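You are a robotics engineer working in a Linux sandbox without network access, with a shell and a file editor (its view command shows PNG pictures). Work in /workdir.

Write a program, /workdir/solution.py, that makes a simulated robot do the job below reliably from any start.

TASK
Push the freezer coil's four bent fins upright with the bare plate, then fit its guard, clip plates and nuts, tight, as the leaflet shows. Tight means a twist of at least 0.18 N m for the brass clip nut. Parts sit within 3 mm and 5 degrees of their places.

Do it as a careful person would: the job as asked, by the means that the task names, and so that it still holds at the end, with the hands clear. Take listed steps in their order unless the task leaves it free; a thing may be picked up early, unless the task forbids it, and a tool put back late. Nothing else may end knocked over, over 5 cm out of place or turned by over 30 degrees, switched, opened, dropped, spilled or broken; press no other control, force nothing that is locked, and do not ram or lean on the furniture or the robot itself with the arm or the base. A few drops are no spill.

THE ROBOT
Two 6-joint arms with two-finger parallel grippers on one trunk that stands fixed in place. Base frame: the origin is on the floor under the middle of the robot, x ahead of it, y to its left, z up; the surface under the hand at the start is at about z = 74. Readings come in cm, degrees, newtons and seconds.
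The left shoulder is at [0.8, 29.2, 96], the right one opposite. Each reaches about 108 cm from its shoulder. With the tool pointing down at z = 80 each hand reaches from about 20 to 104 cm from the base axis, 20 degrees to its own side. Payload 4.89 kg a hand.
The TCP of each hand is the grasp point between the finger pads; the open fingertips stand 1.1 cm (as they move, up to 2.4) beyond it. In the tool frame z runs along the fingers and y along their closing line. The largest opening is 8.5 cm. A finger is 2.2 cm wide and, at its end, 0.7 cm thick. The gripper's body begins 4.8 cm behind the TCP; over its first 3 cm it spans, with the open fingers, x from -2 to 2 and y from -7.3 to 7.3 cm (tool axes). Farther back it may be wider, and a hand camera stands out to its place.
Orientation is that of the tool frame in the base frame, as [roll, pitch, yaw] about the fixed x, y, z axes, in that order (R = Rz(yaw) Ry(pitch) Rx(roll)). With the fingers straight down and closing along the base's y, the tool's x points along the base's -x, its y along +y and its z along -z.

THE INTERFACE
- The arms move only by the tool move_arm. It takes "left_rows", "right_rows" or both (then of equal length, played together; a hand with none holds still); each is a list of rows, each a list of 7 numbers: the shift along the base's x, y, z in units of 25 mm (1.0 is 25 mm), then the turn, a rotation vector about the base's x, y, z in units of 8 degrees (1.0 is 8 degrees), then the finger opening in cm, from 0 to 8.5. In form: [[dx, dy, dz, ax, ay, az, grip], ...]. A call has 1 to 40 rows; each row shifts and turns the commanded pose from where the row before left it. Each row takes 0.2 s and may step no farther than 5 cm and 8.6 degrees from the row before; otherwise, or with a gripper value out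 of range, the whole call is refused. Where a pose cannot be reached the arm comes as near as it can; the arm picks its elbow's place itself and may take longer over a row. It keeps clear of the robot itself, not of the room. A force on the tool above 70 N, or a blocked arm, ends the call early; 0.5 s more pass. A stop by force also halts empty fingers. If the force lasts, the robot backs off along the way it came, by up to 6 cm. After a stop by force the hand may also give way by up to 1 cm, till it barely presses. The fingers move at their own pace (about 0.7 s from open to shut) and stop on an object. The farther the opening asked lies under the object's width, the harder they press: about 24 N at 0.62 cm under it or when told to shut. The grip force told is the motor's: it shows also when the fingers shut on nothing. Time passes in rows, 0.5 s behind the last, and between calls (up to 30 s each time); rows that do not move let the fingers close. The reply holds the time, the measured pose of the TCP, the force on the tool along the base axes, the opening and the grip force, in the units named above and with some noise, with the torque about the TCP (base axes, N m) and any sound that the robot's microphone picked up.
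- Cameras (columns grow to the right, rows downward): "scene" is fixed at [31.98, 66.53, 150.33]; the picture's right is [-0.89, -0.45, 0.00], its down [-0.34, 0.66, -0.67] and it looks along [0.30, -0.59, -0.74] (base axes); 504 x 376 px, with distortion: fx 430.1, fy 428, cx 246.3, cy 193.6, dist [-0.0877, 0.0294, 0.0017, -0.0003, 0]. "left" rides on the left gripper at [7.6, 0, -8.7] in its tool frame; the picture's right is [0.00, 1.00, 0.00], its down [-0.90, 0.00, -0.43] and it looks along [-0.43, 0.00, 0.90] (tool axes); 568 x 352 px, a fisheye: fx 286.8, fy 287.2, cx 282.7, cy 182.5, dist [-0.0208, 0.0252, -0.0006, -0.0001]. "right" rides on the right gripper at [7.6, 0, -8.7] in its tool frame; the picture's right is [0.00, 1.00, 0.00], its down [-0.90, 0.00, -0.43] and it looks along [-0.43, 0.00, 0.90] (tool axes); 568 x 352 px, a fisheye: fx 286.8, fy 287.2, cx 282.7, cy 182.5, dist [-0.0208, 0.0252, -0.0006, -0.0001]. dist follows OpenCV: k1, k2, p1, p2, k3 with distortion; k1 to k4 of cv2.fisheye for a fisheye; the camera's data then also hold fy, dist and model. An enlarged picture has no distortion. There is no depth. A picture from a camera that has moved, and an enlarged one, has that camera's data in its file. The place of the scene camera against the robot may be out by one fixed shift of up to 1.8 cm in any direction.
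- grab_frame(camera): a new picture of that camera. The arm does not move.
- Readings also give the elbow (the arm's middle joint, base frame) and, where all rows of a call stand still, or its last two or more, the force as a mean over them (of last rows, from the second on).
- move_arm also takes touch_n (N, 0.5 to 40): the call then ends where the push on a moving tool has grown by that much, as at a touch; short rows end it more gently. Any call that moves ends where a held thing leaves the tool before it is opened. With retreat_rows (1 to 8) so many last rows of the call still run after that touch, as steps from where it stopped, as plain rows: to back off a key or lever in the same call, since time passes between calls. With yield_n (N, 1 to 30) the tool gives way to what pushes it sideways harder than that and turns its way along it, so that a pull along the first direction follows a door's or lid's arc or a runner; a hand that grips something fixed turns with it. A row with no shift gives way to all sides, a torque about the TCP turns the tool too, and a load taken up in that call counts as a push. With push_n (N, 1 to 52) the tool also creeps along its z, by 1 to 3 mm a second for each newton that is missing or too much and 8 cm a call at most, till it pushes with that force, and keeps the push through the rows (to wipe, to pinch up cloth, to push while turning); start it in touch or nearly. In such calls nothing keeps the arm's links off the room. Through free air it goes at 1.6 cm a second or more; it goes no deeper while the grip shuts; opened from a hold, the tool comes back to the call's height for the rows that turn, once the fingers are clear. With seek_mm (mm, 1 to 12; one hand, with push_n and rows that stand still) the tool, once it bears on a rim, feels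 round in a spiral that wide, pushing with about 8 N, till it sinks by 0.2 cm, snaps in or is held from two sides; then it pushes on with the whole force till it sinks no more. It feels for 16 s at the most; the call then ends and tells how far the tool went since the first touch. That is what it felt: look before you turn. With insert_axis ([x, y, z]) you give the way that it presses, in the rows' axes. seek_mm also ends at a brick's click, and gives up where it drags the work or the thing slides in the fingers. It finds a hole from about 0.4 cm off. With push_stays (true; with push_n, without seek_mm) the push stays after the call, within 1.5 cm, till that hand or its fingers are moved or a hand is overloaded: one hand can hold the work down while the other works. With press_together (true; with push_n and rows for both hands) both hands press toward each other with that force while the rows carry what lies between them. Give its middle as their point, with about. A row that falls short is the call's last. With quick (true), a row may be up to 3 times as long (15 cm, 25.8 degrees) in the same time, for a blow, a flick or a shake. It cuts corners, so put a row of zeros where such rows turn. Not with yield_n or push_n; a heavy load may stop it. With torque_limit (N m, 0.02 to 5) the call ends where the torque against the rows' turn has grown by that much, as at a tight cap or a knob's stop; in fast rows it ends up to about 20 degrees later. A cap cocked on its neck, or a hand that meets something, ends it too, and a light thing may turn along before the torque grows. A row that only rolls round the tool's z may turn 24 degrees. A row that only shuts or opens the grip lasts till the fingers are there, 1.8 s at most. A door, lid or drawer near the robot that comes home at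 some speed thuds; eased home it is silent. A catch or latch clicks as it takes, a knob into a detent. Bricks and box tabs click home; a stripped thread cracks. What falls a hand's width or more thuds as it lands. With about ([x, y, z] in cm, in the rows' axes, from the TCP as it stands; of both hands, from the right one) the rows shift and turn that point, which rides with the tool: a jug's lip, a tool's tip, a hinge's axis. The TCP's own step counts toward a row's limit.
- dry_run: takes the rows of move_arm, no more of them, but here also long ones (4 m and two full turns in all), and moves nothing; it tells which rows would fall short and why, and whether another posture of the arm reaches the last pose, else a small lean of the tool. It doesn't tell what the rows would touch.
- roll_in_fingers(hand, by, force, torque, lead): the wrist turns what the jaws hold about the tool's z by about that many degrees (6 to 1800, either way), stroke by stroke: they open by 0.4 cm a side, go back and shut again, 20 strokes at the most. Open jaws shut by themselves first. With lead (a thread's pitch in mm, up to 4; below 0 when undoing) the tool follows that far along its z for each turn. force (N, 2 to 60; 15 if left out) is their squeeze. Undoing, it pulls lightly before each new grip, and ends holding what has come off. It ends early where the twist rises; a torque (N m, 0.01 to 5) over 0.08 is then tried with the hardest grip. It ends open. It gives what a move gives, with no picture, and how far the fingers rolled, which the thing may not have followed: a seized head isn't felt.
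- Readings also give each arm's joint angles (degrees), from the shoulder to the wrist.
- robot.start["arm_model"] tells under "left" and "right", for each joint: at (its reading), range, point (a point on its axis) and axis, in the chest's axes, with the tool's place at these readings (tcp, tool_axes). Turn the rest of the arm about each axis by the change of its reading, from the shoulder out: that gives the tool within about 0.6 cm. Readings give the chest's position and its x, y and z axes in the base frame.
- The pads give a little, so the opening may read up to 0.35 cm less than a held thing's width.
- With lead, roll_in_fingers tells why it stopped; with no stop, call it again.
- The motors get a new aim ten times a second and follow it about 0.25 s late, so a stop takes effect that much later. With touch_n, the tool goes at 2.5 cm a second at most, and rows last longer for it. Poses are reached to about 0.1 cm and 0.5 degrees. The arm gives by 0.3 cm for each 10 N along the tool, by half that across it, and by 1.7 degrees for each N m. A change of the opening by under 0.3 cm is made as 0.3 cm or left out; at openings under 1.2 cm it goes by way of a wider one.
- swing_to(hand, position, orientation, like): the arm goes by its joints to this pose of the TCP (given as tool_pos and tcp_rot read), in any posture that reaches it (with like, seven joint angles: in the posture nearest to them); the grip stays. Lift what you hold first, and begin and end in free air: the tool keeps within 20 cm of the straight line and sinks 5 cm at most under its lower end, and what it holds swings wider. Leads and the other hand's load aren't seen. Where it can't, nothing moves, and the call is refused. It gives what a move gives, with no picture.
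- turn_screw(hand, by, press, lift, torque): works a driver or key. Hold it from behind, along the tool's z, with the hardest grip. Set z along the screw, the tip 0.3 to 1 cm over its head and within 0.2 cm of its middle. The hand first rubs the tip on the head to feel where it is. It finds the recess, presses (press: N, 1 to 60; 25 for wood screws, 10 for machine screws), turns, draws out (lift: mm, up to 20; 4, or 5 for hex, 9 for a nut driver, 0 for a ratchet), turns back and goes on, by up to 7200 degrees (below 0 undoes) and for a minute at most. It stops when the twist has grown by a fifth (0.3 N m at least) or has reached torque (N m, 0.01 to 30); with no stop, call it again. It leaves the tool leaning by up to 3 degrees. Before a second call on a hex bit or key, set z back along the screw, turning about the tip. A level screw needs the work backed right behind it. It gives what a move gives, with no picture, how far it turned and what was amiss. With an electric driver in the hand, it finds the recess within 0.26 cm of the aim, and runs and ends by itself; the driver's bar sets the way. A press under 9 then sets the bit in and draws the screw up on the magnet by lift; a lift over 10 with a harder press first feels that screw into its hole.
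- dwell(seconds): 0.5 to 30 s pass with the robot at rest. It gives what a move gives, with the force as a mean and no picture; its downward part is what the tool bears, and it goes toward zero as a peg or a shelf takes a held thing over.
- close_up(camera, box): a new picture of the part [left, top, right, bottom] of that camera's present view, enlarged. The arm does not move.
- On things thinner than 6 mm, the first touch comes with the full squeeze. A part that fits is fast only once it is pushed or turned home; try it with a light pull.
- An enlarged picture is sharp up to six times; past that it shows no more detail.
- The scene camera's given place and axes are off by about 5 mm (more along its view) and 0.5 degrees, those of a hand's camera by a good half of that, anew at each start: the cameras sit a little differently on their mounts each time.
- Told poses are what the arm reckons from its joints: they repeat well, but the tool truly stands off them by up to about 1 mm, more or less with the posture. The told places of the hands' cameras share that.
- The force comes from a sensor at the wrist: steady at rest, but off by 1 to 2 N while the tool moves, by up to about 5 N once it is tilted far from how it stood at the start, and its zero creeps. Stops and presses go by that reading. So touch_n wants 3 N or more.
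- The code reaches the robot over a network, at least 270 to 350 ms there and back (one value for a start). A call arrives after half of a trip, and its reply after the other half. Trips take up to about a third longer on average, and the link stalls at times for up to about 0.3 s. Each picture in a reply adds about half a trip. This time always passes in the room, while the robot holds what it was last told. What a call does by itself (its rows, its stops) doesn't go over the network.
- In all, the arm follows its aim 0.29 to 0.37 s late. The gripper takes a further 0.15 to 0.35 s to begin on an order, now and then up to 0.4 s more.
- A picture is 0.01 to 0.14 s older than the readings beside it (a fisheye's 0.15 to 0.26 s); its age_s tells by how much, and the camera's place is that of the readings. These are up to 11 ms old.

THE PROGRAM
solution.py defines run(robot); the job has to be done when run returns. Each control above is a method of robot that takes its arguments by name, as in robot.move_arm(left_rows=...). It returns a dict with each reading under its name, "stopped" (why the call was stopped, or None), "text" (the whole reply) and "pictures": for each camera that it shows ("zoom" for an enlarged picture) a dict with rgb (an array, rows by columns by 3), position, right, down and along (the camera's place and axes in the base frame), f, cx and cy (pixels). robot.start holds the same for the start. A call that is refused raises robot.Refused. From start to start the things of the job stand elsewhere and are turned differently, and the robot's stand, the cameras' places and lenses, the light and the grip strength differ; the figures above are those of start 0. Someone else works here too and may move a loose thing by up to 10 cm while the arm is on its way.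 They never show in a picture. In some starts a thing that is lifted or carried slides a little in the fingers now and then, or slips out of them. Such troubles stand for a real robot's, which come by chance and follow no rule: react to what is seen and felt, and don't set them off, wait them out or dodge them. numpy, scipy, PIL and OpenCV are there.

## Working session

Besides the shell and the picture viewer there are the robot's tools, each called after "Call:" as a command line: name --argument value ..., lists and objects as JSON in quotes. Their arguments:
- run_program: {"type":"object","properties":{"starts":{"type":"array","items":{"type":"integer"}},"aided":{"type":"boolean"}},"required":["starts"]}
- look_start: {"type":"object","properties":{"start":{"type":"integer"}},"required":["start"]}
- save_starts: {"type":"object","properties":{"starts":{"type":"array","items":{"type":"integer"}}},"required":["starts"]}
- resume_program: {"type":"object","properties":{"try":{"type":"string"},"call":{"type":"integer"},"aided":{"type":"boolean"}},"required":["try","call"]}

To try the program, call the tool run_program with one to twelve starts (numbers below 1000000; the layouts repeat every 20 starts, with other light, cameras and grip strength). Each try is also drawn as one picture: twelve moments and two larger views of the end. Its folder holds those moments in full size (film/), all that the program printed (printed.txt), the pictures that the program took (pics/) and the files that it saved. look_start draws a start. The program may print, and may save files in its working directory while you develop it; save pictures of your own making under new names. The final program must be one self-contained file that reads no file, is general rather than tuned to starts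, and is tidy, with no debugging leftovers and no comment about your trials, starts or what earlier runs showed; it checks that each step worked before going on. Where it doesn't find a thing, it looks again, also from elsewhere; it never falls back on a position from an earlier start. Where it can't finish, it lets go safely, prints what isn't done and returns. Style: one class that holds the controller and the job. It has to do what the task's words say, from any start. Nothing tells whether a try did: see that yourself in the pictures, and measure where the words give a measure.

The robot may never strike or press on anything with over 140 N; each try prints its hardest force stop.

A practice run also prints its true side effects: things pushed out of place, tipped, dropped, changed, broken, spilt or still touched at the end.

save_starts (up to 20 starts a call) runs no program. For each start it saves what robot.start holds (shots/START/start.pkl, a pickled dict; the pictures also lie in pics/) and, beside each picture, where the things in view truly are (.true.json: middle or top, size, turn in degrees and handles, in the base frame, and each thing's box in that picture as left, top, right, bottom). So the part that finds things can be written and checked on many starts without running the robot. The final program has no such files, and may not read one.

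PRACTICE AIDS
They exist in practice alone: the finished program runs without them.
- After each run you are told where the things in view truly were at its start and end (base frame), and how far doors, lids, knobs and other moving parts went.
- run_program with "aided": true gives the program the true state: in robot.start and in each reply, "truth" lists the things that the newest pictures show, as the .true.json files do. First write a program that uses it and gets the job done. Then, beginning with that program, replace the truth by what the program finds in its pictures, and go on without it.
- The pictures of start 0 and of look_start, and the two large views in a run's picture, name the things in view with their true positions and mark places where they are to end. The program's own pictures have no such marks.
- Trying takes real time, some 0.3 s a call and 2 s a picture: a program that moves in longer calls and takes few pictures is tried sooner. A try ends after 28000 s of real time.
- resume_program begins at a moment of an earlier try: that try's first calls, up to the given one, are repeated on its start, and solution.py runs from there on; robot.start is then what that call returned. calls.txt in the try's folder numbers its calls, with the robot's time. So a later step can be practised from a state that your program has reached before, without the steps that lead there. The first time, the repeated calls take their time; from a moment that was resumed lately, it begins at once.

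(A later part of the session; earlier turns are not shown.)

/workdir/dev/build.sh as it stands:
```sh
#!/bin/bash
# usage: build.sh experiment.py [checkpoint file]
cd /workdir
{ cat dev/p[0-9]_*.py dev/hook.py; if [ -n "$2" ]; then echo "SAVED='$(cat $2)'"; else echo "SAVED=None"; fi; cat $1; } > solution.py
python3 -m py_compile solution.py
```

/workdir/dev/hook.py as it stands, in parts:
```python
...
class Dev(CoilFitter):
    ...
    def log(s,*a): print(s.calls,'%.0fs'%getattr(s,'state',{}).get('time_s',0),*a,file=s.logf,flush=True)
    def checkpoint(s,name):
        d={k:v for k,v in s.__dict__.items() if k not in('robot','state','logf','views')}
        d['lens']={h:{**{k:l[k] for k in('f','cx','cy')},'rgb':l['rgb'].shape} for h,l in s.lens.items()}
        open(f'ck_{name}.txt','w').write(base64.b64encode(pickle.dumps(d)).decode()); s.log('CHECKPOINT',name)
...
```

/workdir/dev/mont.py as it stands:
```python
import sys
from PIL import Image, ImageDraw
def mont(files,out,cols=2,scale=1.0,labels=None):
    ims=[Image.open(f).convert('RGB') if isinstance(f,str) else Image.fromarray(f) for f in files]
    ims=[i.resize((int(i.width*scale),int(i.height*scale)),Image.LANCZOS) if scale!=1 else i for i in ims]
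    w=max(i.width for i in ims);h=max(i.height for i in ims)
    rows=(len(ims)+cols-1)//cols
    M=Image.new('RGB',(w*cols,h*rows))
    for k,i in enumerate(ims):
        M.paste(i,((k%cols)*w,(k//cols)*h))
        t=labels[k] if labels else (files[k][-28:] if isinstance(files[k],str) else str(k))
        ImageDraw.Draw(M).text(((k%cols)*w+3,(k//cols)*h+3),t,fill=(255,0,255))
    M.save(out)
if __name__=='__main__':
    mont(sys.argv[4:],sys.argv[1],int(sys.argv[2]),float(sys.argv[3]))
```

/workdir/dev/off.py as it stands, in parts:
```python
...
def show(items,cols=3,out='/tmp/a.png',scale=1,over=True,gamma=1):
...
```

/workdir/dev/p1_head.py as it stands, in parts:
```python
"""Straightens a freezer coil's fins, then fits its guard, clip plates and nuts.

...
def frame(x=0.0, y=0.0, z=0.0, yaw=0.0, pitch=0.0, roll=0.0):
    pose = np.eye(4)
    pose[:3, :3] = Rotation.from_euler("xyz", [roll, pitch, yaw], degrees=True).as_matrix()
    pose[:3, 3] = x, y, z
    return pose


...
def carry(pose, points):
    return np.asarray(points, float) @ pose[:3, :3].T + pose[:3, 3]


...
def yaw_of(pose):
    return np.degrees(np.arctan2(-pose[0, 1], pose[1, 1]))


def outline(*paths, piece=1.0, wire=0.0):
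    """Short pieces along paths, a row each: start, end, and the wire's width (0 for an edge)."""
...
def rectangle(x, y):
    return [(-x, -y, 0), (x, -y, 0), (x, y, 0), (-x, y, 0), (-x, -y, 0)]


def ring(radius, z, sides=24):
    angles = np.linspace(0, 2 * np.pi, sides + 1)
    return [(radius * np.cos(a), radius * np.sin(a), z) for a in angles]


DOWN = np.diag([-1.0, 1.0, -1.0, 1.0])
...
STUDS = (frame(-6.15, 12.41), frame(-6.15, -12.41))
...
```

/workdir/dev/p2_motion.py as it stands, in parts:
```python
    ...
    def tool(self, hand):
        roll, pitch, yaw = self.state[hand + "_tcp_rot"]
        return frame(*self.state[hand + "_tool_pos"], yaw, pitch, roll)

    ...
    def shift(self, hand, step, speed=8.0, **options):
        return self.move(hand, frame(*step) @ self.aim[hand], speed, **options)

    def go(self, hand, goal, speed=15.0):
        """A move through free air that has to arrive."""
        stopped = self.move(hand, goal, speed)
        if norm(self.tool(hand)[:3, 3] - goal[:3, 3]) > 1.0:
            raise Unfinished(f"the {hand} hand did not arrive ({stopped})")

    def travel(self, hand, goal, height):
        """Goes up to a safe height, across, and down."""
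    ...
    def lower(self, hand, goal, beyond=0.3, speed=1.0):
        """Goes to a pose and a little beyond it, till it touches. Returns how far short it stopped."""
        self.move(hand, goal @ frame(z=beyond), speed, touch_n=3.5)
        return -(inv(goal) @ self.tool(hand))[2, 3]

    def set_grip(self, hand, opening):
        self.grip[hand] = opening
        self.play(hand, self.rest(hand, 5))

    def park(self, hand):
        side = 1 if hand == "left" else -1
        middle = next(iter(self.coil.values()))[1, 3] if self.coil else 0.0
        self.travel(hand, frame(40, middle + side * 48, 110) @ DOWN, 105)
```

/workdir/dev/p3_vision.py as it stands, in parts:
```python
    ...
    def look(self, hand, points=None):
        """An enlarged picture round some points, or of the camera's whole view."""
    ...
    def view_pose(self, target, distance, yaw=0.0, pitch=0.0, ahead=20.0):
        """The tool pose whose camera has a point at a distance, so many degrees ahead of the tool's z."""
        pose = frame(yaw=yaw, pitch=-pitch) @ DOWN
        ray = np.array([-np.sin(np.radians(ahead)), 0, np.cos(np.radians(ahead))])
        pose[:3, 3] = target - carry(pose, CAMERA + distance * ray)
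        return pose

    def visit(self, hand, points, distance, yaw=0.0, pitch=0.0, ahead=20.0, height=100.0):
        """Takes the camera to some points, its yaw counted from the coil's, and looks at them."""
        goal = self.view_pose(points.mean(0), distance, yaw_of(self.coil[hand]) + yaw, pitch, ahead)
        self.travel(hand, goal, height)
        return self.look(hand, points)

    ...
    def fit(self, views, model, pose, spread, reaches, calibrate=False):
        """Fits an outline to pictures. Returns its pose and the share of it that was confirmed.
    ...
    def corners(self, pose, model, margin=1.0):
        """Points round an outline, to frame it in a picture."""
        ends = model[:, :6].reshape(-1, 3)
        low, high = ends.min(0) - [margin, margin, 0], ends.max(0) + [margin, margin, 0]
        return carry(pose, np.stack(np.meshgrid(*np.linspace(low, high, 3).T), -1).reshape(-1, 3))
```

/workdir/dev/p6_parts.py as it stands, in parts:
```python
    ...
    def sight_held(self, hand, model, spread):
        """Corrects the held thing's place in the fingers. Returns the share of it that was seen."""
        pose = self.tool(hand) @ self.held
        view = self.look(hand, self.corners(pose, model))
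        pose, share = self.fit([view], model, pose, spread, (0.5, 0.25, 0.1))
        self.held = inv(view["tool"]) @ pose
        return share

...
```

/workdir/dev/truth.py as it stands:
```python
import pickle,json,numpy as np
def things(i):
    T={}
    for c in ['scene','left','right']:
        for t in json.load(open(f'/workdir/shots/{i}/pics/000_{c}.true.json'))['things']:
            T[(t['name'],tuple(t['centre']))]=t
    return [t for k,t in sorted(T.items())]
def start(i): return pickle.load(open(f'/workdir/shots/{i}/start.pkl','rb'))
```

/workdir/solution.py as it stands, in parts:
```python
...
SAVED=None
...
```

View /tmp/a.png

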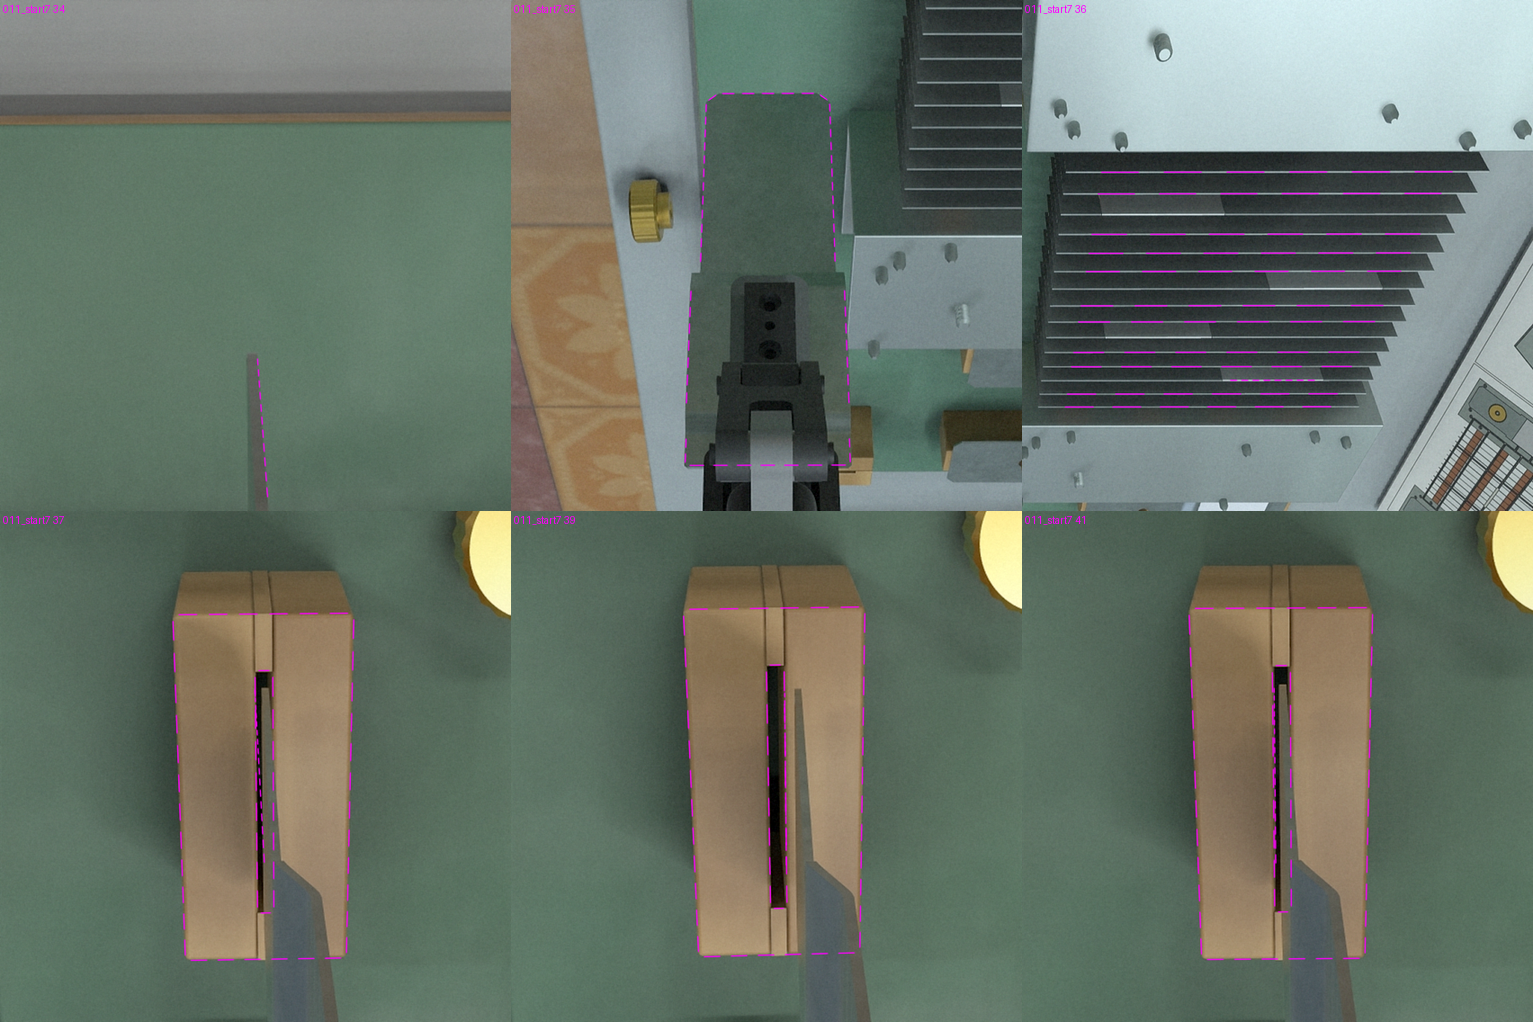

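```bash
cd /workdir; awk '$1>=124' runs/011_start0/log.txt | grep -v '\. move [lr]  .*op 8.5' | sed 's/stopped in row.*/STOP/; s/ T \[[^]]*\]//' | cut -c1-170 | head -90;  cat > /tmp/s.py <<'E'
exec(open('/workdir/dev/off.py').read())
show([('011_start0',n) for n in (35,36,37,39,40,41,42,43,44,45,46,52)],4,gamma=.9,scale=.75)
E
python3 /tmp/s.py
```

```text
126 256s look left 36
126 256s fit GUARD [36] share 0.99 at [72.11 32.6  75.06] yaw -7.09 step [-0.02 -0.12  0.15] [ 0.58  0.03 -0.  ] 
127 256s    . move l  [72.24 33.32 83.8 ] [-179.6    4.2   83.3] F [-0.2, 0.7, 0.2] op 2.44 0.0  
128 259s    . move l  [72.23 32.88 80.97] [-179.8    3.5   83.3] F [-0.6, 0.1, -0.7] op 2.44 0.1  
129 261s    . move l {'touch_n': 3.5} [72.1  32.82 77.96] [-179.8    3.5   83.3] F [-0.4, 0.4, -0.1] op 2.44 0.1  
130 264s    . move l  [72.09 32.82 77.96] [-179.8    3.5   83.2] F [-0.4, 0.5, -0.2] op 0.4 20.3  
131 266s    . move l  [72.1  32.81 80.9 ] [-179.8    3.5   83.3] F [-0.5, 0.4, -3.1] op 0.4 20.3  
132 268s look left 37
132 268s fit GUARD [37] share 0.83 at [72.07 32.63 78.  ] yaw -6.74 step [-0.   -0.   -0.01] [-0.17 -0.01 -0.04] 
133 268s    . move l  [72.12 32.78 88.96] [-179.8    3.5   83.3] F [-0.4, -0.4, -2.1] op 0.4 20.8  
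134 270s    . move l  [65.51 -2.7  89.  ] [-179.6   -0.1   81. ] F [0.0, 0.2, -1.9] op 0.4 20.7  
135 274s    . move l  [65.49 -2.7  86.71] [-179.6   -0.1   81. ] F [-0.7, -0.1, -0.9] op 0.4 20.2  
136 276s look left 38
136 276s fit GUARD [38] share 0.75 at [65.51 -2.68 83.83] yaw -9.11 step [0.03 0.02 0.03] [ 0.02 -0.1  -0.07] 
137 276s    . move l  [65.52 -2.72 85.97] [-179.6   -0.1   81. ] F [-1.2, -0.1, -0.7] op 0.4 20.9  
138 278s look left 39
138 278s fit GUARD [39] share 0.82 at [65.5  -2.69 83.1 ] yaw -9.02 step [-0.04  0.01  0.01] [-0.19 -0.01  0.09] 
139 278s    . move l  [65.57 -2.8  85.85] [-179.6   -0.1   81. ] F [-0.2, 0.2, -1.0] op 0.4 20.7  
140 280s    . move l {'touch_n': 3.5} [65.57 -2.78 84.98] [-179.8   -0.2   81. ] F [-0.7, 0.9, 0.9] op 0.4 20.5 STOP
140 283s guard short 0.09725101716993834
141 283s    . move l  [65.57 -2.78 84.98] [-179.8   -0.2   81. ] F [-0.3, 1.1, 0.3] op 2.4 0.0  
142 285s    . move l  [65.55 -2.77 89.97] [-179.8   -0.2   81. ] F [-0.9, -0.2, -0.8] op 2.4 0.2  
143 287s    . move l  [65.55 -2.77 89.97] [-179.8   -0.2   81. ] F [-0.9, -0.3, -0.8] op 2.4 0.1  
144 289s    . move l  [ 70.5   -3.54 100.13] [-179.9   -9.7  171. ] F [0.5, -0.5, -0.9] op 2.4 0.1  
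145 293s look left 40
145 293s fit GUARD [40] share 0.88 at [65.58 -2.71 81.98] yaw -8.97 step [ 0.02  0.05 -0.04] [-0.01  0.15  0.12] 
146 293s    . move l  [ 70.5   -3.55 105.02] [-179.9   -9.7  171. ] F [-0.3, -0.5, -0.3] op 2.4 0.0  
147 295s    . move l  [ 40.08  45.24 109.94] [-180.     0.   179.7] F [-0.5, -0.3, -0.8] op 2.4 0.1  
147 300s CHECKPOINT guard
148 300s    . move r  [ 70.22 -25.22  94.97] [-179.7   -9.9  171. ] F [0.2, 0.2, 0.3] op 2.0 0.1  
149 304s    . move r  [ 70.22 -25.24  92.19] [-179.7   -9.9  171. ] F [0.1, 0.0, 0.5] op 2.0 0.0  
150 306s look right 41
150 306s fit CLIP [41] share 0.96 at [ 62.16 -23.98  77.67] yaw -9.02 step [-0.    0.04 -0.08] [-0.06  0.28  0.03] 
151 306s    . move r  [ 65.82 -24.46  87.76] [-179.4   -0.4  171. ] F [0.2, 0.3, 0.0] op 2.0 0.1  
152 308s    . move r  [ 65.82 -24.46  87.77] [-179.4   -0.4  171. ] F [0.0, 0.3, 0.8] op 5.6 0.0  
153 311s    . move r  [ 65.82 -24.48  81.74] [-179.4   -0.4  171. ] F [-0.1, 0.6, 0.5] op 5.6 0.1  
154 313s    . move r {'touch_n': 3.5} [ 65.84 -24.48  79.75] [-179.4   -0.4  171. ] F [-0.1, 0.6, 0.8] op 5.6 0.1  
155 315s    . move r  [ 65.84 -24.48  79.75] [-179.4   -0.4  171. ] F [-0.2, 0.8, 0.7] op 4.4 19.2  
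156 317s    . move r  [ 65.8  -24.47  82.23] [-179.4   -0.4  171. ] F [-0.2, 0.6, -0.7] op 4.4 19.2  
157 320s look right 42
157 320s fit CLIP [42] share 0.97 at [ 62.16 -23.94  80.16] yaw -9.05 step [ 0.04 -0.02  0.  ] [ 0.02  0.88 -0.05] 
158 320s    . move r  [ 65.81 -24.5   88.45] [-179.4   -0.4  171. ] F [-0.3, 0.3, -0.4] op 4.4 18.3  
159 322s    . move r  [64.98  9.93 88.47] [-179.8    0.7  171. ] F [-0.7, 0.4, -0.2] op 4.4 18.1  
160 326s    . move r  [64.98  9.94 85.95] [-179.8    0.7  171. ] F [-0.3, 0.1, 0.4] op 4.4 18.8  
161 327s look right 43
161 327s fit CLIP [43] share 0.88 at [61.38 10.52 83.8 ] yaw -9.07 step [-0.01  0.03 -0.01] [-0.01 -0.05 -0.01] 
162 327s    . move r  [64.97  9.93 85.41] [-179.8    0.7  171. ] F [-0.3, 0.3, 0.3] op 4.4 18.8  
163 330s look right 44
164 330s    . move r {'touch_n': 3.5} [65.    9.94 84.09] [-179.8    0.7  171. ] F [-0.7, 0.8, 1.6] op 4.4 18.9 STOP
164 333s clip short 0.11434046932802744
165 333s look right 45
166 333s    . move r  [65.    9.91 84.21] [-179.7    0.7  171. ] F [0.0, -0.1, 3.1] op 4.96 0.7  
167 335s    . move r  [64.97  9.86 89.06] [-179.8    0.7  171. ] F [-0.3, 0.3, -0.1] op 4.96 0.0  
168 338s    . move r  [65.07  9.92 89.97] [-179.8    0.7  171. ] F [0.2, 0.6, 0.0] op 4.96 0.2  
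169 340s    . move r  [69.5   9.13 94.23] [179.9 -10.1 171.1] F [-0.2, 0.3, 0.0] op 4.96 0.1  
170 342s look right 46
170 342s fit CLIP [46] share 0.78 at [61.39 10.48 81.81] yaw -8.99 step [-0.03  0.04 -0.01] [0.07 2.5  0.06] 
171 342s    . move r  [69.49  9.15 95.  ] [179.9 -10.1 171.1] F [0.1, 0.4, -0.3] op 4.96 0.0  
172 344s    . move r  [ 68.69 -34.18  95.01] [179.8 -10.1 171.1] F [0.3, 0.4, 0.2] op 4.96 0.1  
173 348s    . move r  [ 68.71 -34.17  92.2 ] [179.8 -10.1 171.1] F [0.5, 0.1, 0.5] op 4.92 0.0  
174 349s look right 47
174 349s fit CLIP [47] share 0.96 at [ 60.72 -32.89  77.68] yaw -9.01 step [-0.02  0.02 -0.09] [-0.    0.35  0.04] 
175 349s    . move r  [ 64.37 -33.48  87.78] [-179.8   -0.5  171. ] F [0.2, 0.3, 0.4] op 4.96 0.0  
176 352s    . move r  [ 64.37 -33.48  87.78] [-179.8   -0.5  171. ] F [0.4, 0.8, 0.6] op 5.64 0.0  
177 354s    . move r  [ 64.44 -33.5   81.73] [-179.8   -0.5  171. ] F [-0.3, 0.6, 1.0] op 5.64 0.0  
178 356s    . move r {'touch_n': 3.5} [ 64.4  -33.47  79.77] [-179.8   -0.5  171. ] F [0.0, 0.2, 0.4] op 5.64 0.1  
179 358s    . move r  [ 64.4  -33.47  79.78] [-179.8   -0.5  171. ] F [-0.1, 0.0, 1.1] op 4.4 18.6  
180 361s    . move r  [ 64.42 -33.47  82.25] [-179.8   -0.5  171. ] F [-0.2, 0.3, -0.8] op 4.4 18.8  
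181 363s look right 48
181 363s fit CLIP [48] share 0.91 at [ 60.74 -32.9   80.15] yaw -9.12 step [-0.   -0.   -0.03] [ 0.15 -0.25 -0.12] 
182 363s    . move r  [ 64.4  -33.48  88.48] [-179.8   -0.5  171. ] F [-0.3, 0.7, -0.4] op 4.4 18.5  
183 366s    . move r  [ 61.16 -14.67  88.45] [-179.8   -0.5  171. ] F [0.1, 0.6, 0.0] op 4.4 19.1  
184 368s    . move r  [ 61.22 -14.67  85.96] [-179.8   -0.5  171. ] F [-0.4, 0.3, 0.3] op 4.4 19.0  
185 370s look right 49
185 370s fit CLIP [49] share 0.81 at [ 57.57 -14.1   83.96] yaw -8.88 step [0.02 0.   0.09] [0.21 0.51 0.24] 
186 370s    . move r  [ 61.12 -14.65  85.27] [-179.7    0.2  171. ] F [-0.2, 0.0, 0.4] op 4.4 18.5  
187 372s look right 50
188 372s    . move r {'touch_n': 3.5} [ 61.09 -14.65  84.11] [-179.7    0.2  171. ] F [0.0, 0.7, 1.0] op 4.4 18.8 STOP
188 375s clip short 0.21226028017102294
189 375s look right 51
190 375s    . move r  [ 61.09 -14.65  84.11] [-179.7    0.2  171. ] F [-0.4, 0.1, 0.9] op 4.96 0.1  
191 378s    . move r  [ 61.12 -14.64  89.11] [-179.7    0.2  171. ] F [-0.3, 0.6, -0.3] op 4.96 0.1  
192 380s    . move r  [ 61.07 -14.64  89.94] [-179.7    0.2  171. ] F [-0.1, 0.1, -0.1] op 4.96 0.0  
193 382s    . move r  [ 65.62 -15.36  94.24] [180.   -9.9 171.1] F [0.1, -0.3, 0.2] op 4.96 0.1  
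194 384s look right 52
194 384s fit CLIP [52] share 0.84 at [ 57.44 -14.11  81.82] yaw -8.91 step [-0.07 -0.05 -0.03] [-0.17  2.15  0.13] 
194 384s CHECKPOINT clips
```

View /tmp/a.png

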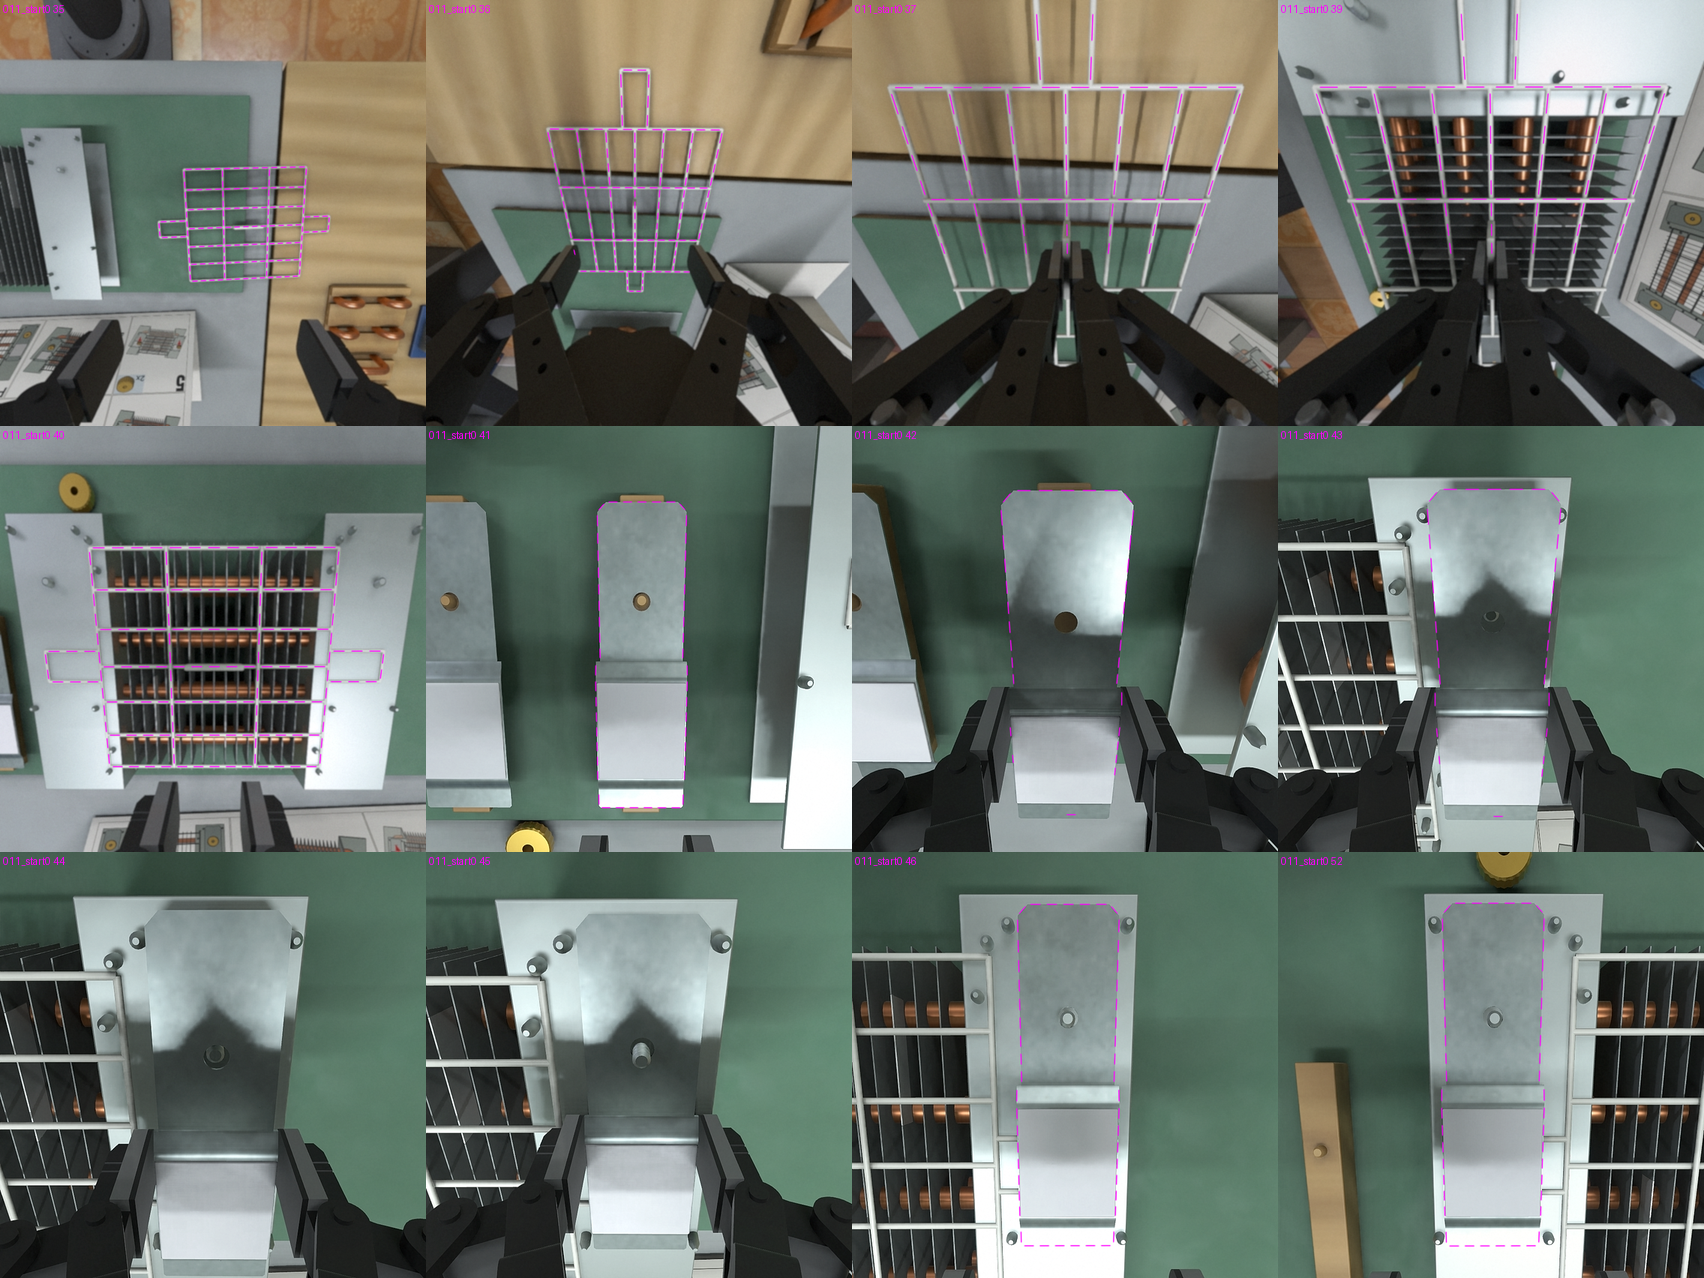

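```bash
cd /workdir; cat > /tmp/s.py <<'E'
exec(open('/workdir/dev/off.py').read())
im=np.full((4*330,5*340,3),255,np.uint8)
for i in range(20):
    T=things(i); c=[t for t in T if t['name']=='freezer coil'][0]; C=frame(*c['centre'][:2],81.9,c['yaw']+90)
    o=np.array([(i%5)*340+130,(i//5)*330+200])
    px=lambda p:(o+np.array(p)[...,1::-1]*[-3.6,-3.6]).astype(np.int32)
    cv2.putText(im,str(i),tuple(o+[-120,-170]),0,.7,(255,0,0),2)
    line=f"{i:2d} coil {c['centre'][0]:.0f},{c['centre'][1]:.0f},{c['yaw']+90:.0f}"
    for t in T:
        if 'size' not in t: continue
        P=inv(C)@frame(*t['centre'],t['yaw']); a,b=t['size'][0]/2,t['size'][1]/2
        if 'bare' in t['name']: P=inv(C)@C@frame(-11.5,-30.5); a,b=3,1.4
        if 'nut' in t['name']:
            cv2.circle(im,tuple(px(P[:3,3])),5,(200,150,0) if t['tilt']<5 else (255,0,0),-1); line+=f" | nut {P[0,3]:.1f},{P[1,3]:.1f},{P[2,3]:.1f} t{t['tilt']}"
        elif abs(P[1,3])<62 and t['centre'][2]>73 and P[1,3]<30:
            cv2.polylines(im,[px(carry(P,rectangle(a,b)))],1,(0,130,0) if 'board' in t['name'] else (0,0,0))
            if 'leaflet' in t['name']: line+=f" | leaf {P[0,3]:.1f},{P[1,3]:.1f},{yaw_of(P)+90:.0f}"
    print(line)
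cv2.imwrite('/tmp/a.png',im[...,::-1])
E
python3 /tmp/s.py
```

```text
 0 coil 66,-3,-9 | nut -14.3,-11.9,-6.2 t0 | nut 13.4,-28.2,-7.1 t0 | leaf 26.1,7.2,3
 1 coil 69,2,10 | nut -15.6,-26.1,-6.2 t0 | nut 8.7,-35.1,-6.2 t0 | leaf 28.2,-2.7,3
 2 coil 69,0,-4 | nut -16.5,-16.7,-6.2 t0 | nut -7.6,-25.9,-6.2 t0
 3 coil 72,-0,4 | nut -12.7,-33.7,-6.2 t0 | nut -5.4,-26.4,-6.2 t0
 4 coil 50,-3,-1 | nut -14.9,-13.4,-6.2 t0 | nut 8.5,-34.4,-6.2 t0 | leaf 25.4,4.9,2
 5 coil 57,1,-7 | nut -14.8,-25.3,-6.2 t0 | nut -17.8,3.2,-6.7 t49 | leaf 27.4,2.5,2
 6 coil 59,2,12 | nut 5.9,-26.5,-6.2 t0 | nut 12.9,-32.9,-6.9 t13 | leaf 25.4,-4.3,-6
 7 coil 45,21,9 | nut -19.4,-13.5,-6.6 t90 | nut -15.3,-25.7,-6.2 t0 | leaf 27.9,-4.2,3
 8 coil 77,2,-13 | nut -15.6,-14.4,-6.2 t0 | nut 1.0,-35.0,-6.2 t0
 9 coil 62,-3,-6 | nut -16.7,-2.7,-6.2 t0 | nut -14.2,2.8,-6.2 t0 | leaf 27.3,8.2,-10
10 coil 48,10,-3 | nut -14.6,-6.9,-6.2 t0 | nut 3.8,-25.4,-6.2 t0 | leaf 26.1,3.3,5
11 coil 50,-0,-9 | nut -16.8,0.6,-6.2 t0 | nut 3.8,-35.1,-6.2 t0 | leaf 27.6,3.5,-2
12 coil 69,1,-14 | nut 1.2,-25.8,-6.2 t0 | nut 10.1,-25.5,-6.2 t0
13 coil 48,-9,-8 | nut 0.6,-35.5,-6.2 t0 | nut 10.4,-25.2,-6.2 t0 | leaf 26.4,-3.3,6
14 coil 76,-4,-11 | nut -17.9,-21.5,-6.7 t48 | nut -15.3,-8.0,-6.2 t0
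15 coil 64,-2,14 | nut -18.6,-2.4,-6.6 t90 | nut 2.2,-26.0,-6.2 t0
16 coil 48,-4,2 | nut -14.3,-12.9,-6.2 t0 | nut 9.2,-35.4,-6.2 t0 | leaf 28.2,1.8,-10
17 coil 48,6,8 | nut -4.7,-26.7,-6.2 t0 | nut 13.4,-31.6,-6.6 t90 | leaf 26.9,-1.1,10
18 coil 48,10,8 | nut -6.3,-34.4,-6.2 t0 | nut 2.3,-37.0,-6.7 t42 | leaf 25.9,-0.3,7
19 coil 59,1,10 | nut -15.4,-2.6,-6.2 t0 | nut 21.1,-24.5,-7.1 t0 | leaf 26.3,4.7,-7
```

View /tmp/a.png

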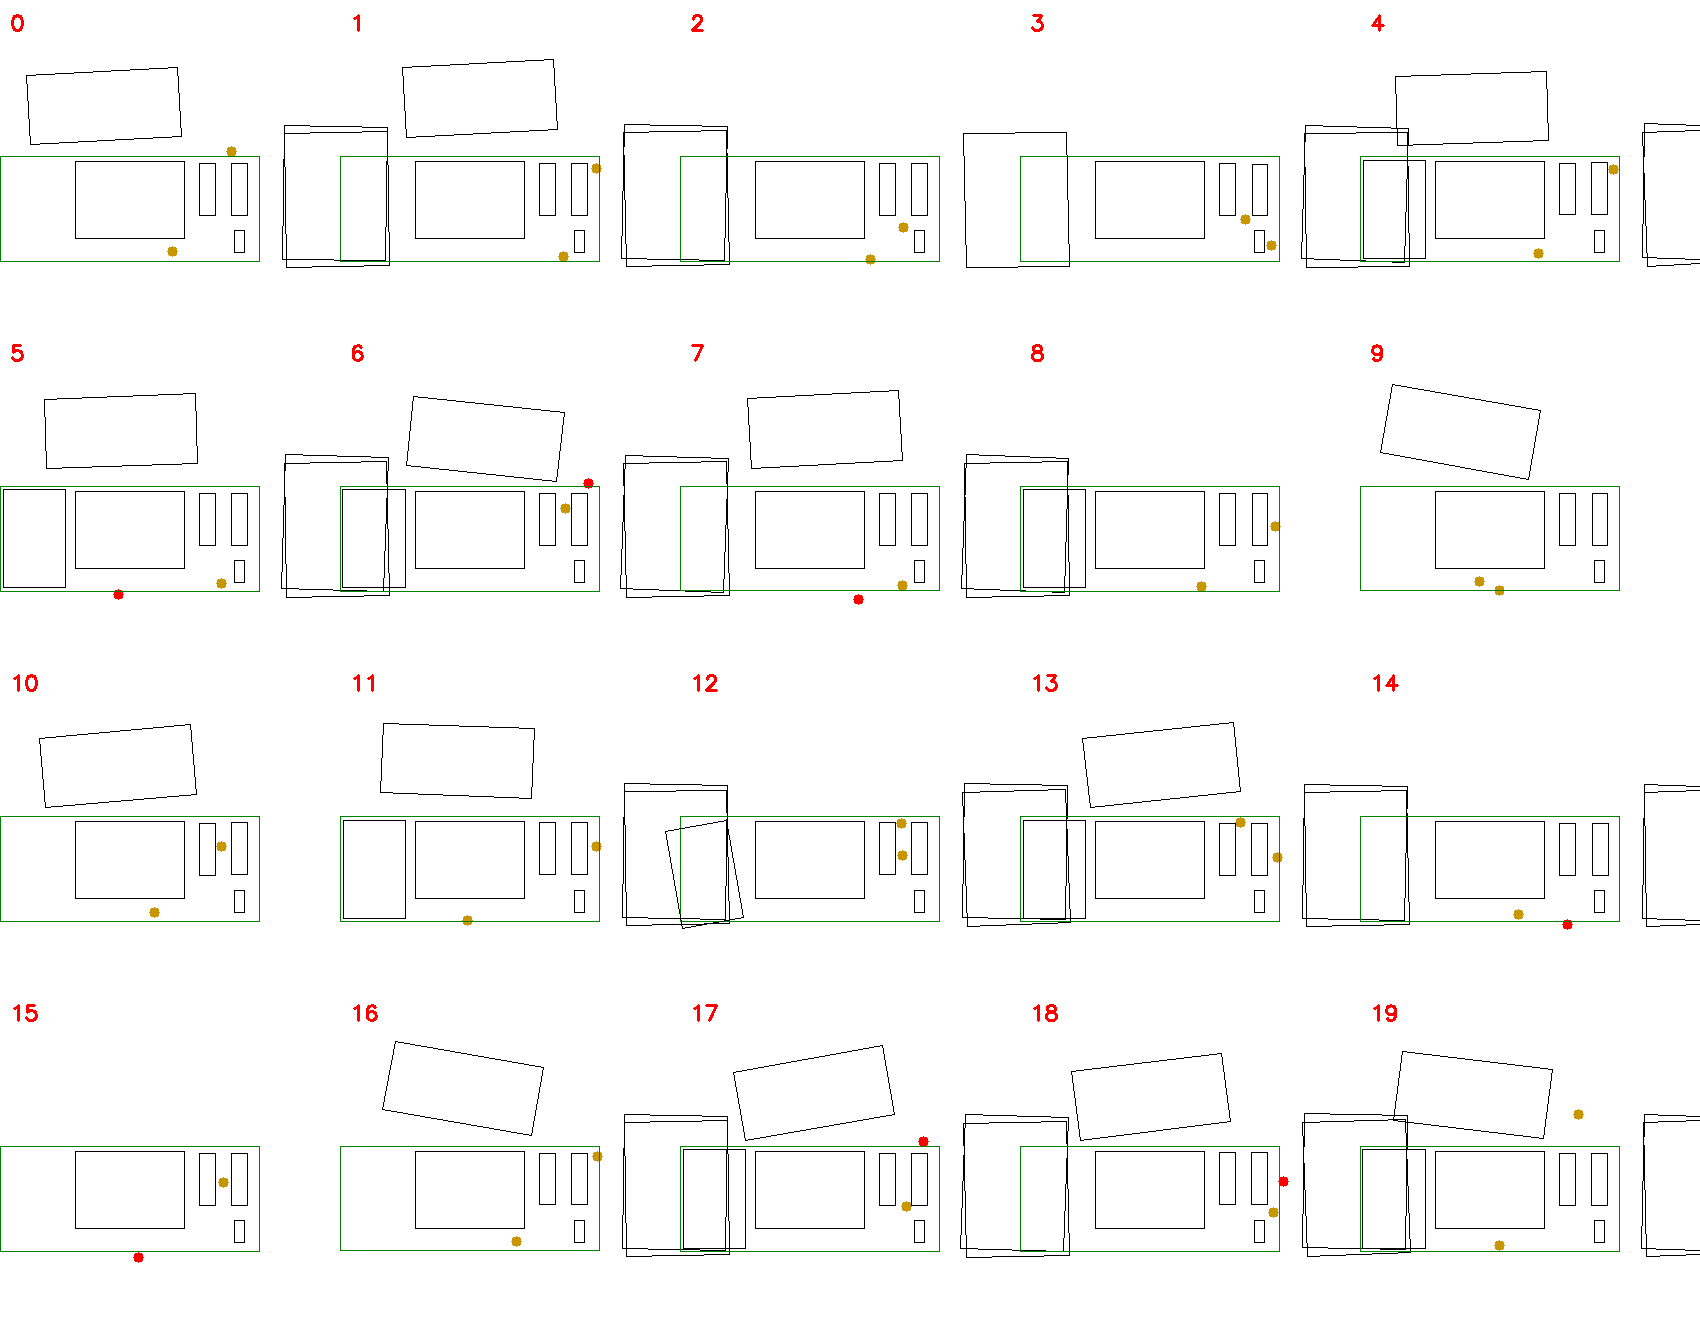

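```bash
cd /workdir/dev; cat > /tmp/e.py <<'E'
NUT_FACE=outline(ring(1.22,1.7),ring(0.3,1.7,8))
def run(robot):
    s=Dev(robot,SAVED); h='right'; C=s.coil[h]; Y=yaw_of(C)
    s.set_grip(h,4.0)
    s.travel(h,C@frame(-12,-5,14,90)@DOWN,96)
    T=s.tool(h); pts=carry(T,[(x,y,z) for x in(-8,12) for y in(-8,8) for z in(3,-30)])
    s.travel('left',s.view_pose(carry(T,(0,0,-10)),45,Y-90,70,15),108); s.look('left',pts)
    s.go(h,C@frame(-12,-5,14,0)@DOWN); s.look('left',pts); s.log('T',s.tool(h)); s.park('left')
    N=C@frame(-14.3,-11.9,-7.03)
    vs=[s.visit(h,s.corners(N,NUT_FACE,1.2),27,yaw,0,20,93) for yaw in(-60,60)]
    N,sh=s.fit(vs,NUT_FACE,N,(.3,.3,.1,.01,.01,.01),(.3,.15,.08))
    hold=frame(z=2.8,yaw=90)@DOWN
    s.travel(h,N@hold@frame(z=-3),93); s.lower(h,N@hold,0,2.5); s.set_grip(h,2.1); s.held=inv(hold)
    s.shift(h,(0,0,3),4); s.sight_held(h,NUT_FACE,(.2,.2,.05,.01,.01,.01))
    S=C@STUDS[0]@frame(yaw=-90)
    s.travel(h,S@frame(z=2)@inv(s.held),89); s.sight_held(h,NUT_FACE,(.2,.2,.05,.01,.01,.01))
    s.go(h,S@frame(z=1.7)@inv(s.held),4); s.checkpoint('hover')
    s.log('short',s.lower(h,S@frame(z=.8)@inv(s.held),0,.8)); pts=s.corners(S@frame(z=.5),NUT_FACE,1.2); s.look(h,pts)
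    s.checkpoint('on')
    for k in range(5):
        s.state=s.robot.roll_in_fingers(hand=h,by=720 if k==0 else 1800,lead=1.0,torque=0.25); print(s.state['text'].split('\n')[-1], s.state['stopped'],[k for k in s.state if not k.startswith(('left','right'))])
        s.log('z',(inv(S)@s.tool(h)@s.held)[:3,3]); s.look(h,pts)
        if s.state['stopped']: break
    s.aim[h]=s.tool(h); s.grip[h]=4; s.shift(h,(0,0,6))
E
./build.sh /tmp/e.py runs/011_start0/ck_clips.txt; python3 -c "
from truth import start
m=start(0)['arm_model']['right']
print(m)"
```

```text
{'at': [-9.56, 11.89, 0.0, 92.91, 104.83, 89.99, -9.55], 'range': [[-170.0, 170.0], [-95.0, 112.0], [0.0, 0.0], [2.0, 164.0], [-66.0, 273.0], [-170.0, 170.0], [-175.0, 175.0]], 'point': [[6.0, -42.0, 0.0], [8.29, -28.39, 0.0], [8.29, -28.39, 0.0], [14.75, -42.77, 41.59], [52.13, -49.06, 31.57], [54.24, -36.54, 31.57], [64.1, -38.2, 21.58]], 'axis': [[0.0, 0.0, 1.0], [0.1662, 0.9861, 0.0], [0.0, 0.0, 0.0], [0.1662, 0.9861, 0.0], [-0.1662, -0.9861, 0.0], [-0.9861, 0.1662, -0.0004], [0.0004, 0.0001, -1.0]], 'slides': [False, False, False, False, False, False, False], 'tcp': [64.11, -38.2, 7.37], 'tool_axes': [[-1.0, 0.0002, -0.0004], [0.0002, 1.0, 0.0001], [0.0004, 0.0001, -1.0]]}
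```

Call:
resume_program --try "011_start0" --call 194

```text
start 0: the program ran to its end; ended at 446 s after 29 calls; force stops 0; side effects: none; picture: runs/012_start0/film.png
truly, at the start (base frame, cm): wire guard middle [72.1, 32.7, 76.2], turned -97.0 degrees; padded clip plate middle [65.1, -24.5, 78.0], turned -9.0 degrees; padded clip plate middle [63.7, -33.3, 78.0], turned -9.0 degrees; brass clip nut middle [74.4, -32.6, 74.8], turned -55.0 degrees; brass clip nut middle [49.6, -12.2, 75.7], turned -172.0 degrees; standing bare plate middle [49.4, -30.7, 82.1], turned 81.0 degrees; first bent freezer fin middle [61.9, 2.6, 80.7], turned to 22.0 degrees (shut 0.0, open 33.0); third bent freezer fin middle [62.1, -3.9, 80.7], turned to 22.0 degrees (shut 0.0, open 33.0); second bent freezer fin middle [70.0, -2.1, 80.7], turned to 22.0 degrees (shut 0.0, open 33.0); freezer coil middle [65.6, -2.7, 78.9], turned -99.0 degrees; fourth bent freezer fin middle [68.2, -8.6, 80.7], turned to 22.0 degrees (shut 0.0, open 33.0); folded work shirt middle [56.8, -59.5, 76.9], turned -98.0 degrees; green kit board middle [63.1, -2.4, 76.2], turned -99.0 degrees; folded work shirt middle [58.6, -59.2, 74.9], turned -100.0 degrees; freezer coil leaflet middle [92.5, 0.3, 87.3], turned -96.0 degrees
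truly, at the end (base frame, cm): wire guard middle [65.6, -2.7, 83.2], turned -99.0 degrees; padded clip plate middle [64.3, 10.0, 82.2], turned -9.0 degrees; padded clip plate middle [60.4, -14.5, 82.2], turned -9.0 degrees; brass clip nut middle [74.4, -32.6, 74.8], turned -55.0 degrees; brass clip nut middle [49.6, -12.2, 75.7], turned -172.0 degrees; first bent freezer fin middle [62.0, 2.9, 80.7], turned to -0.0 degrees (shut 0.0, open 33.0); third bent freezer fin middle [62.0, -4.2, 80.7], turned to -0.3 degrees (shut 0.0, open 33.0); second bent freezer fin middle [69.9, -2.4, 80.7], turned to 0.1 degrees (shut 0.0, open 33.0); freezer coil middle [65.6, -2.7, 78.9], turned -99.0 degrees; fourth bent freezer fin middle [68.3, -8.2, 80.7], turned to -0.2 degrees (shut 0.0, open 33.0); green kit board middle [63.1, -2.3, 76.2], turned -99.0 degrees; freezer coil leaflet middle [92.5, 0.3, 87.3], turned -96.0 degrees; standing bare plate middle [49.5, -30.8, 82.1], turned 81.0 degrees
truly, parts that move: first bent freezer fin turns from 0 (shut) to 33 (open) degrees: 22 at the start, -0 to 22 on the way, -0 at the end; third bent freezer fin turns from 0 (shut) to 33 (open) degrees: 22 at the start, -0.3 to 22 on the way, -0.3 at the end; second bent freezer fin turns from 0 (shut) to 33 (open) degrees: 22 at the start, 0.1 to 22 on the way, 0.1 at the end; fourth bent freezer fin turns from 0 (shut) to 33 (open) degrees: 22 at the start, -0.2 to 22 on the way, -0.2 at the end
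stopped: the jaws are shut, and hold nothing the jaws are shut, and hold nothing ['stopped', 'text', 'time_s', 'chest position', 'chest axes', 'fingers rolled', 'strokes', 'pictures']
```

```bash
cd /workdir; cat runs/012_start0/log.txt | sed 's/stopped in row.*/STOP/; s/ T \[[^]]*\]//' | cut -c1-170 | tail -32;  cat > /tmp/s.py <<'E'
exec(open('/workdir/dev/off.py').read())
show([('012_start0',n) for n in (53,54,55,56,57,58)],3,gamma=.9,scale=.9)
E
python3 /tmp/s.py
```

```text
202 403s
 [ 0.16  0.99  0.   -5.81]
 [ 0.01 -0.   -1.   95.79]
 [ 0.    0.    0.    1.  ]]
203 403s    . move l  [ 39.92  45.22 110.04] [179.8   0.1 179.8] F [-0.2, -0.2, -0.4] op 2.4 0.1  
204 408s    . move r  [ 48.97 -10.8   93.21] [179.9  -0.4 111. ] F [-0.3, 0.8, 0.9] op 4.04 0.1  
205 411s look right 55
206 411s    . move r  [ 48.63 -13.47  93.2 ] [ 179.8   -0.2 -129.2] F [0.0, 0.3, 0.5] op 4.04 0.0  
207 417s look right 56
207 417s fit NUT_FACE [55, 56] share 0.53 at [ 49.54 -12.26  75.01] yaw -9.05 step [-0.01  0.04  0.19] [-0. -0.  0.] 
208 417s    . move r  [ 49.47 -12.29  93.  ] [-179.9    0.   -99. ] F [-0.9, 0.2, 0.6] op 4.04 0.1  
209 420s    . move r  [ 49.47 -12.31  80.8 ] [-179.9    0.   -99. ] F [-0.3, 0.5, 0.7] op 4.04 0.1  
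210 422s    . move r {'touch_n': 3.5} [ 49.51 -12.31  80.26] [-179.8   -0.1  -99.1] F [0.0, 0.8, 0.9] op 4.04 0.1 STOP
211 424s    . move r  [ 49.52 -12.31  80.27] [-179.9    0.   -99. ] F [0.3, 0.5, 0.7] op 2.12 0.1  
212 426s    . move r  [ 49.5  -12.32  83.29] [-179.9    0.   -99.1] F [-0.6, 0.4, 0.4] op 2.12 0.0  
213 428s look right 57
213 428s fit NUT_FACE [57] share 0.00 at [ 49.5  -12.32  80.49] yaw -9.10 step [0. 0. 0.] [ 0. -0.  0.] 
214 428s    . move r  [ 49.45 -12.33  88.99] [180.   -0.2 -99. ] F [-0.1, 0.1, 0.4] op 2.12 0.0  
215 430s    . move r  [61.46 10.44 88.96] [-179.7    0.   171. ] F [-0.6, 0.1, 0.6] op 2.12 0.1  
216 434s    . move r  [61.44 10.45 86.63] [-179.8    0.   171. ] F [-0.4, 0.4, 1.0] op 2.12 0.1  
217 436s look right 58
217 436s fit NUT_FACE [58] share 0.41 at [61.19 10.38 83.8 ] yaw -99.00 step [ 0.1  -0.24 -0.03] [-0. -0.  0.] 
218 436s    . move r  [61.71 10.45 86.31] [-179.8    0.   171. ] F [-0.1, -0.2, 1.0] op 2.12 0.0  
218 438s CHECKPOINT hover
219 438s    . move r {'touch_n': 3.5} [61.7  10.45 85.47] [-179.7    0.   171. ] F [-0.6, 0.2, 0.7] op 2.12 0.2  
219 440s short 0.019950863573171773
220 440s look right 59
220 440s CHECKPOINT on
221 440s    . roll r {'by': 720, 'lead': 1.0, 'torque': 0.25} [61.7  10.45 85.48] [-179.8    0.   171. ] F [-0.2, 0.2, 0.7] op 0.0 17.7 the jaws are shut, and hold nothin
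221 443s z [0.05 0.04 0.83]
222 443s look right 60
223 443s    . move r  [61.67 10.44 91.41] [-179.7    0.   171. ] F [-0.5, 0.4, 0.0] op 4.0 0.0  
```

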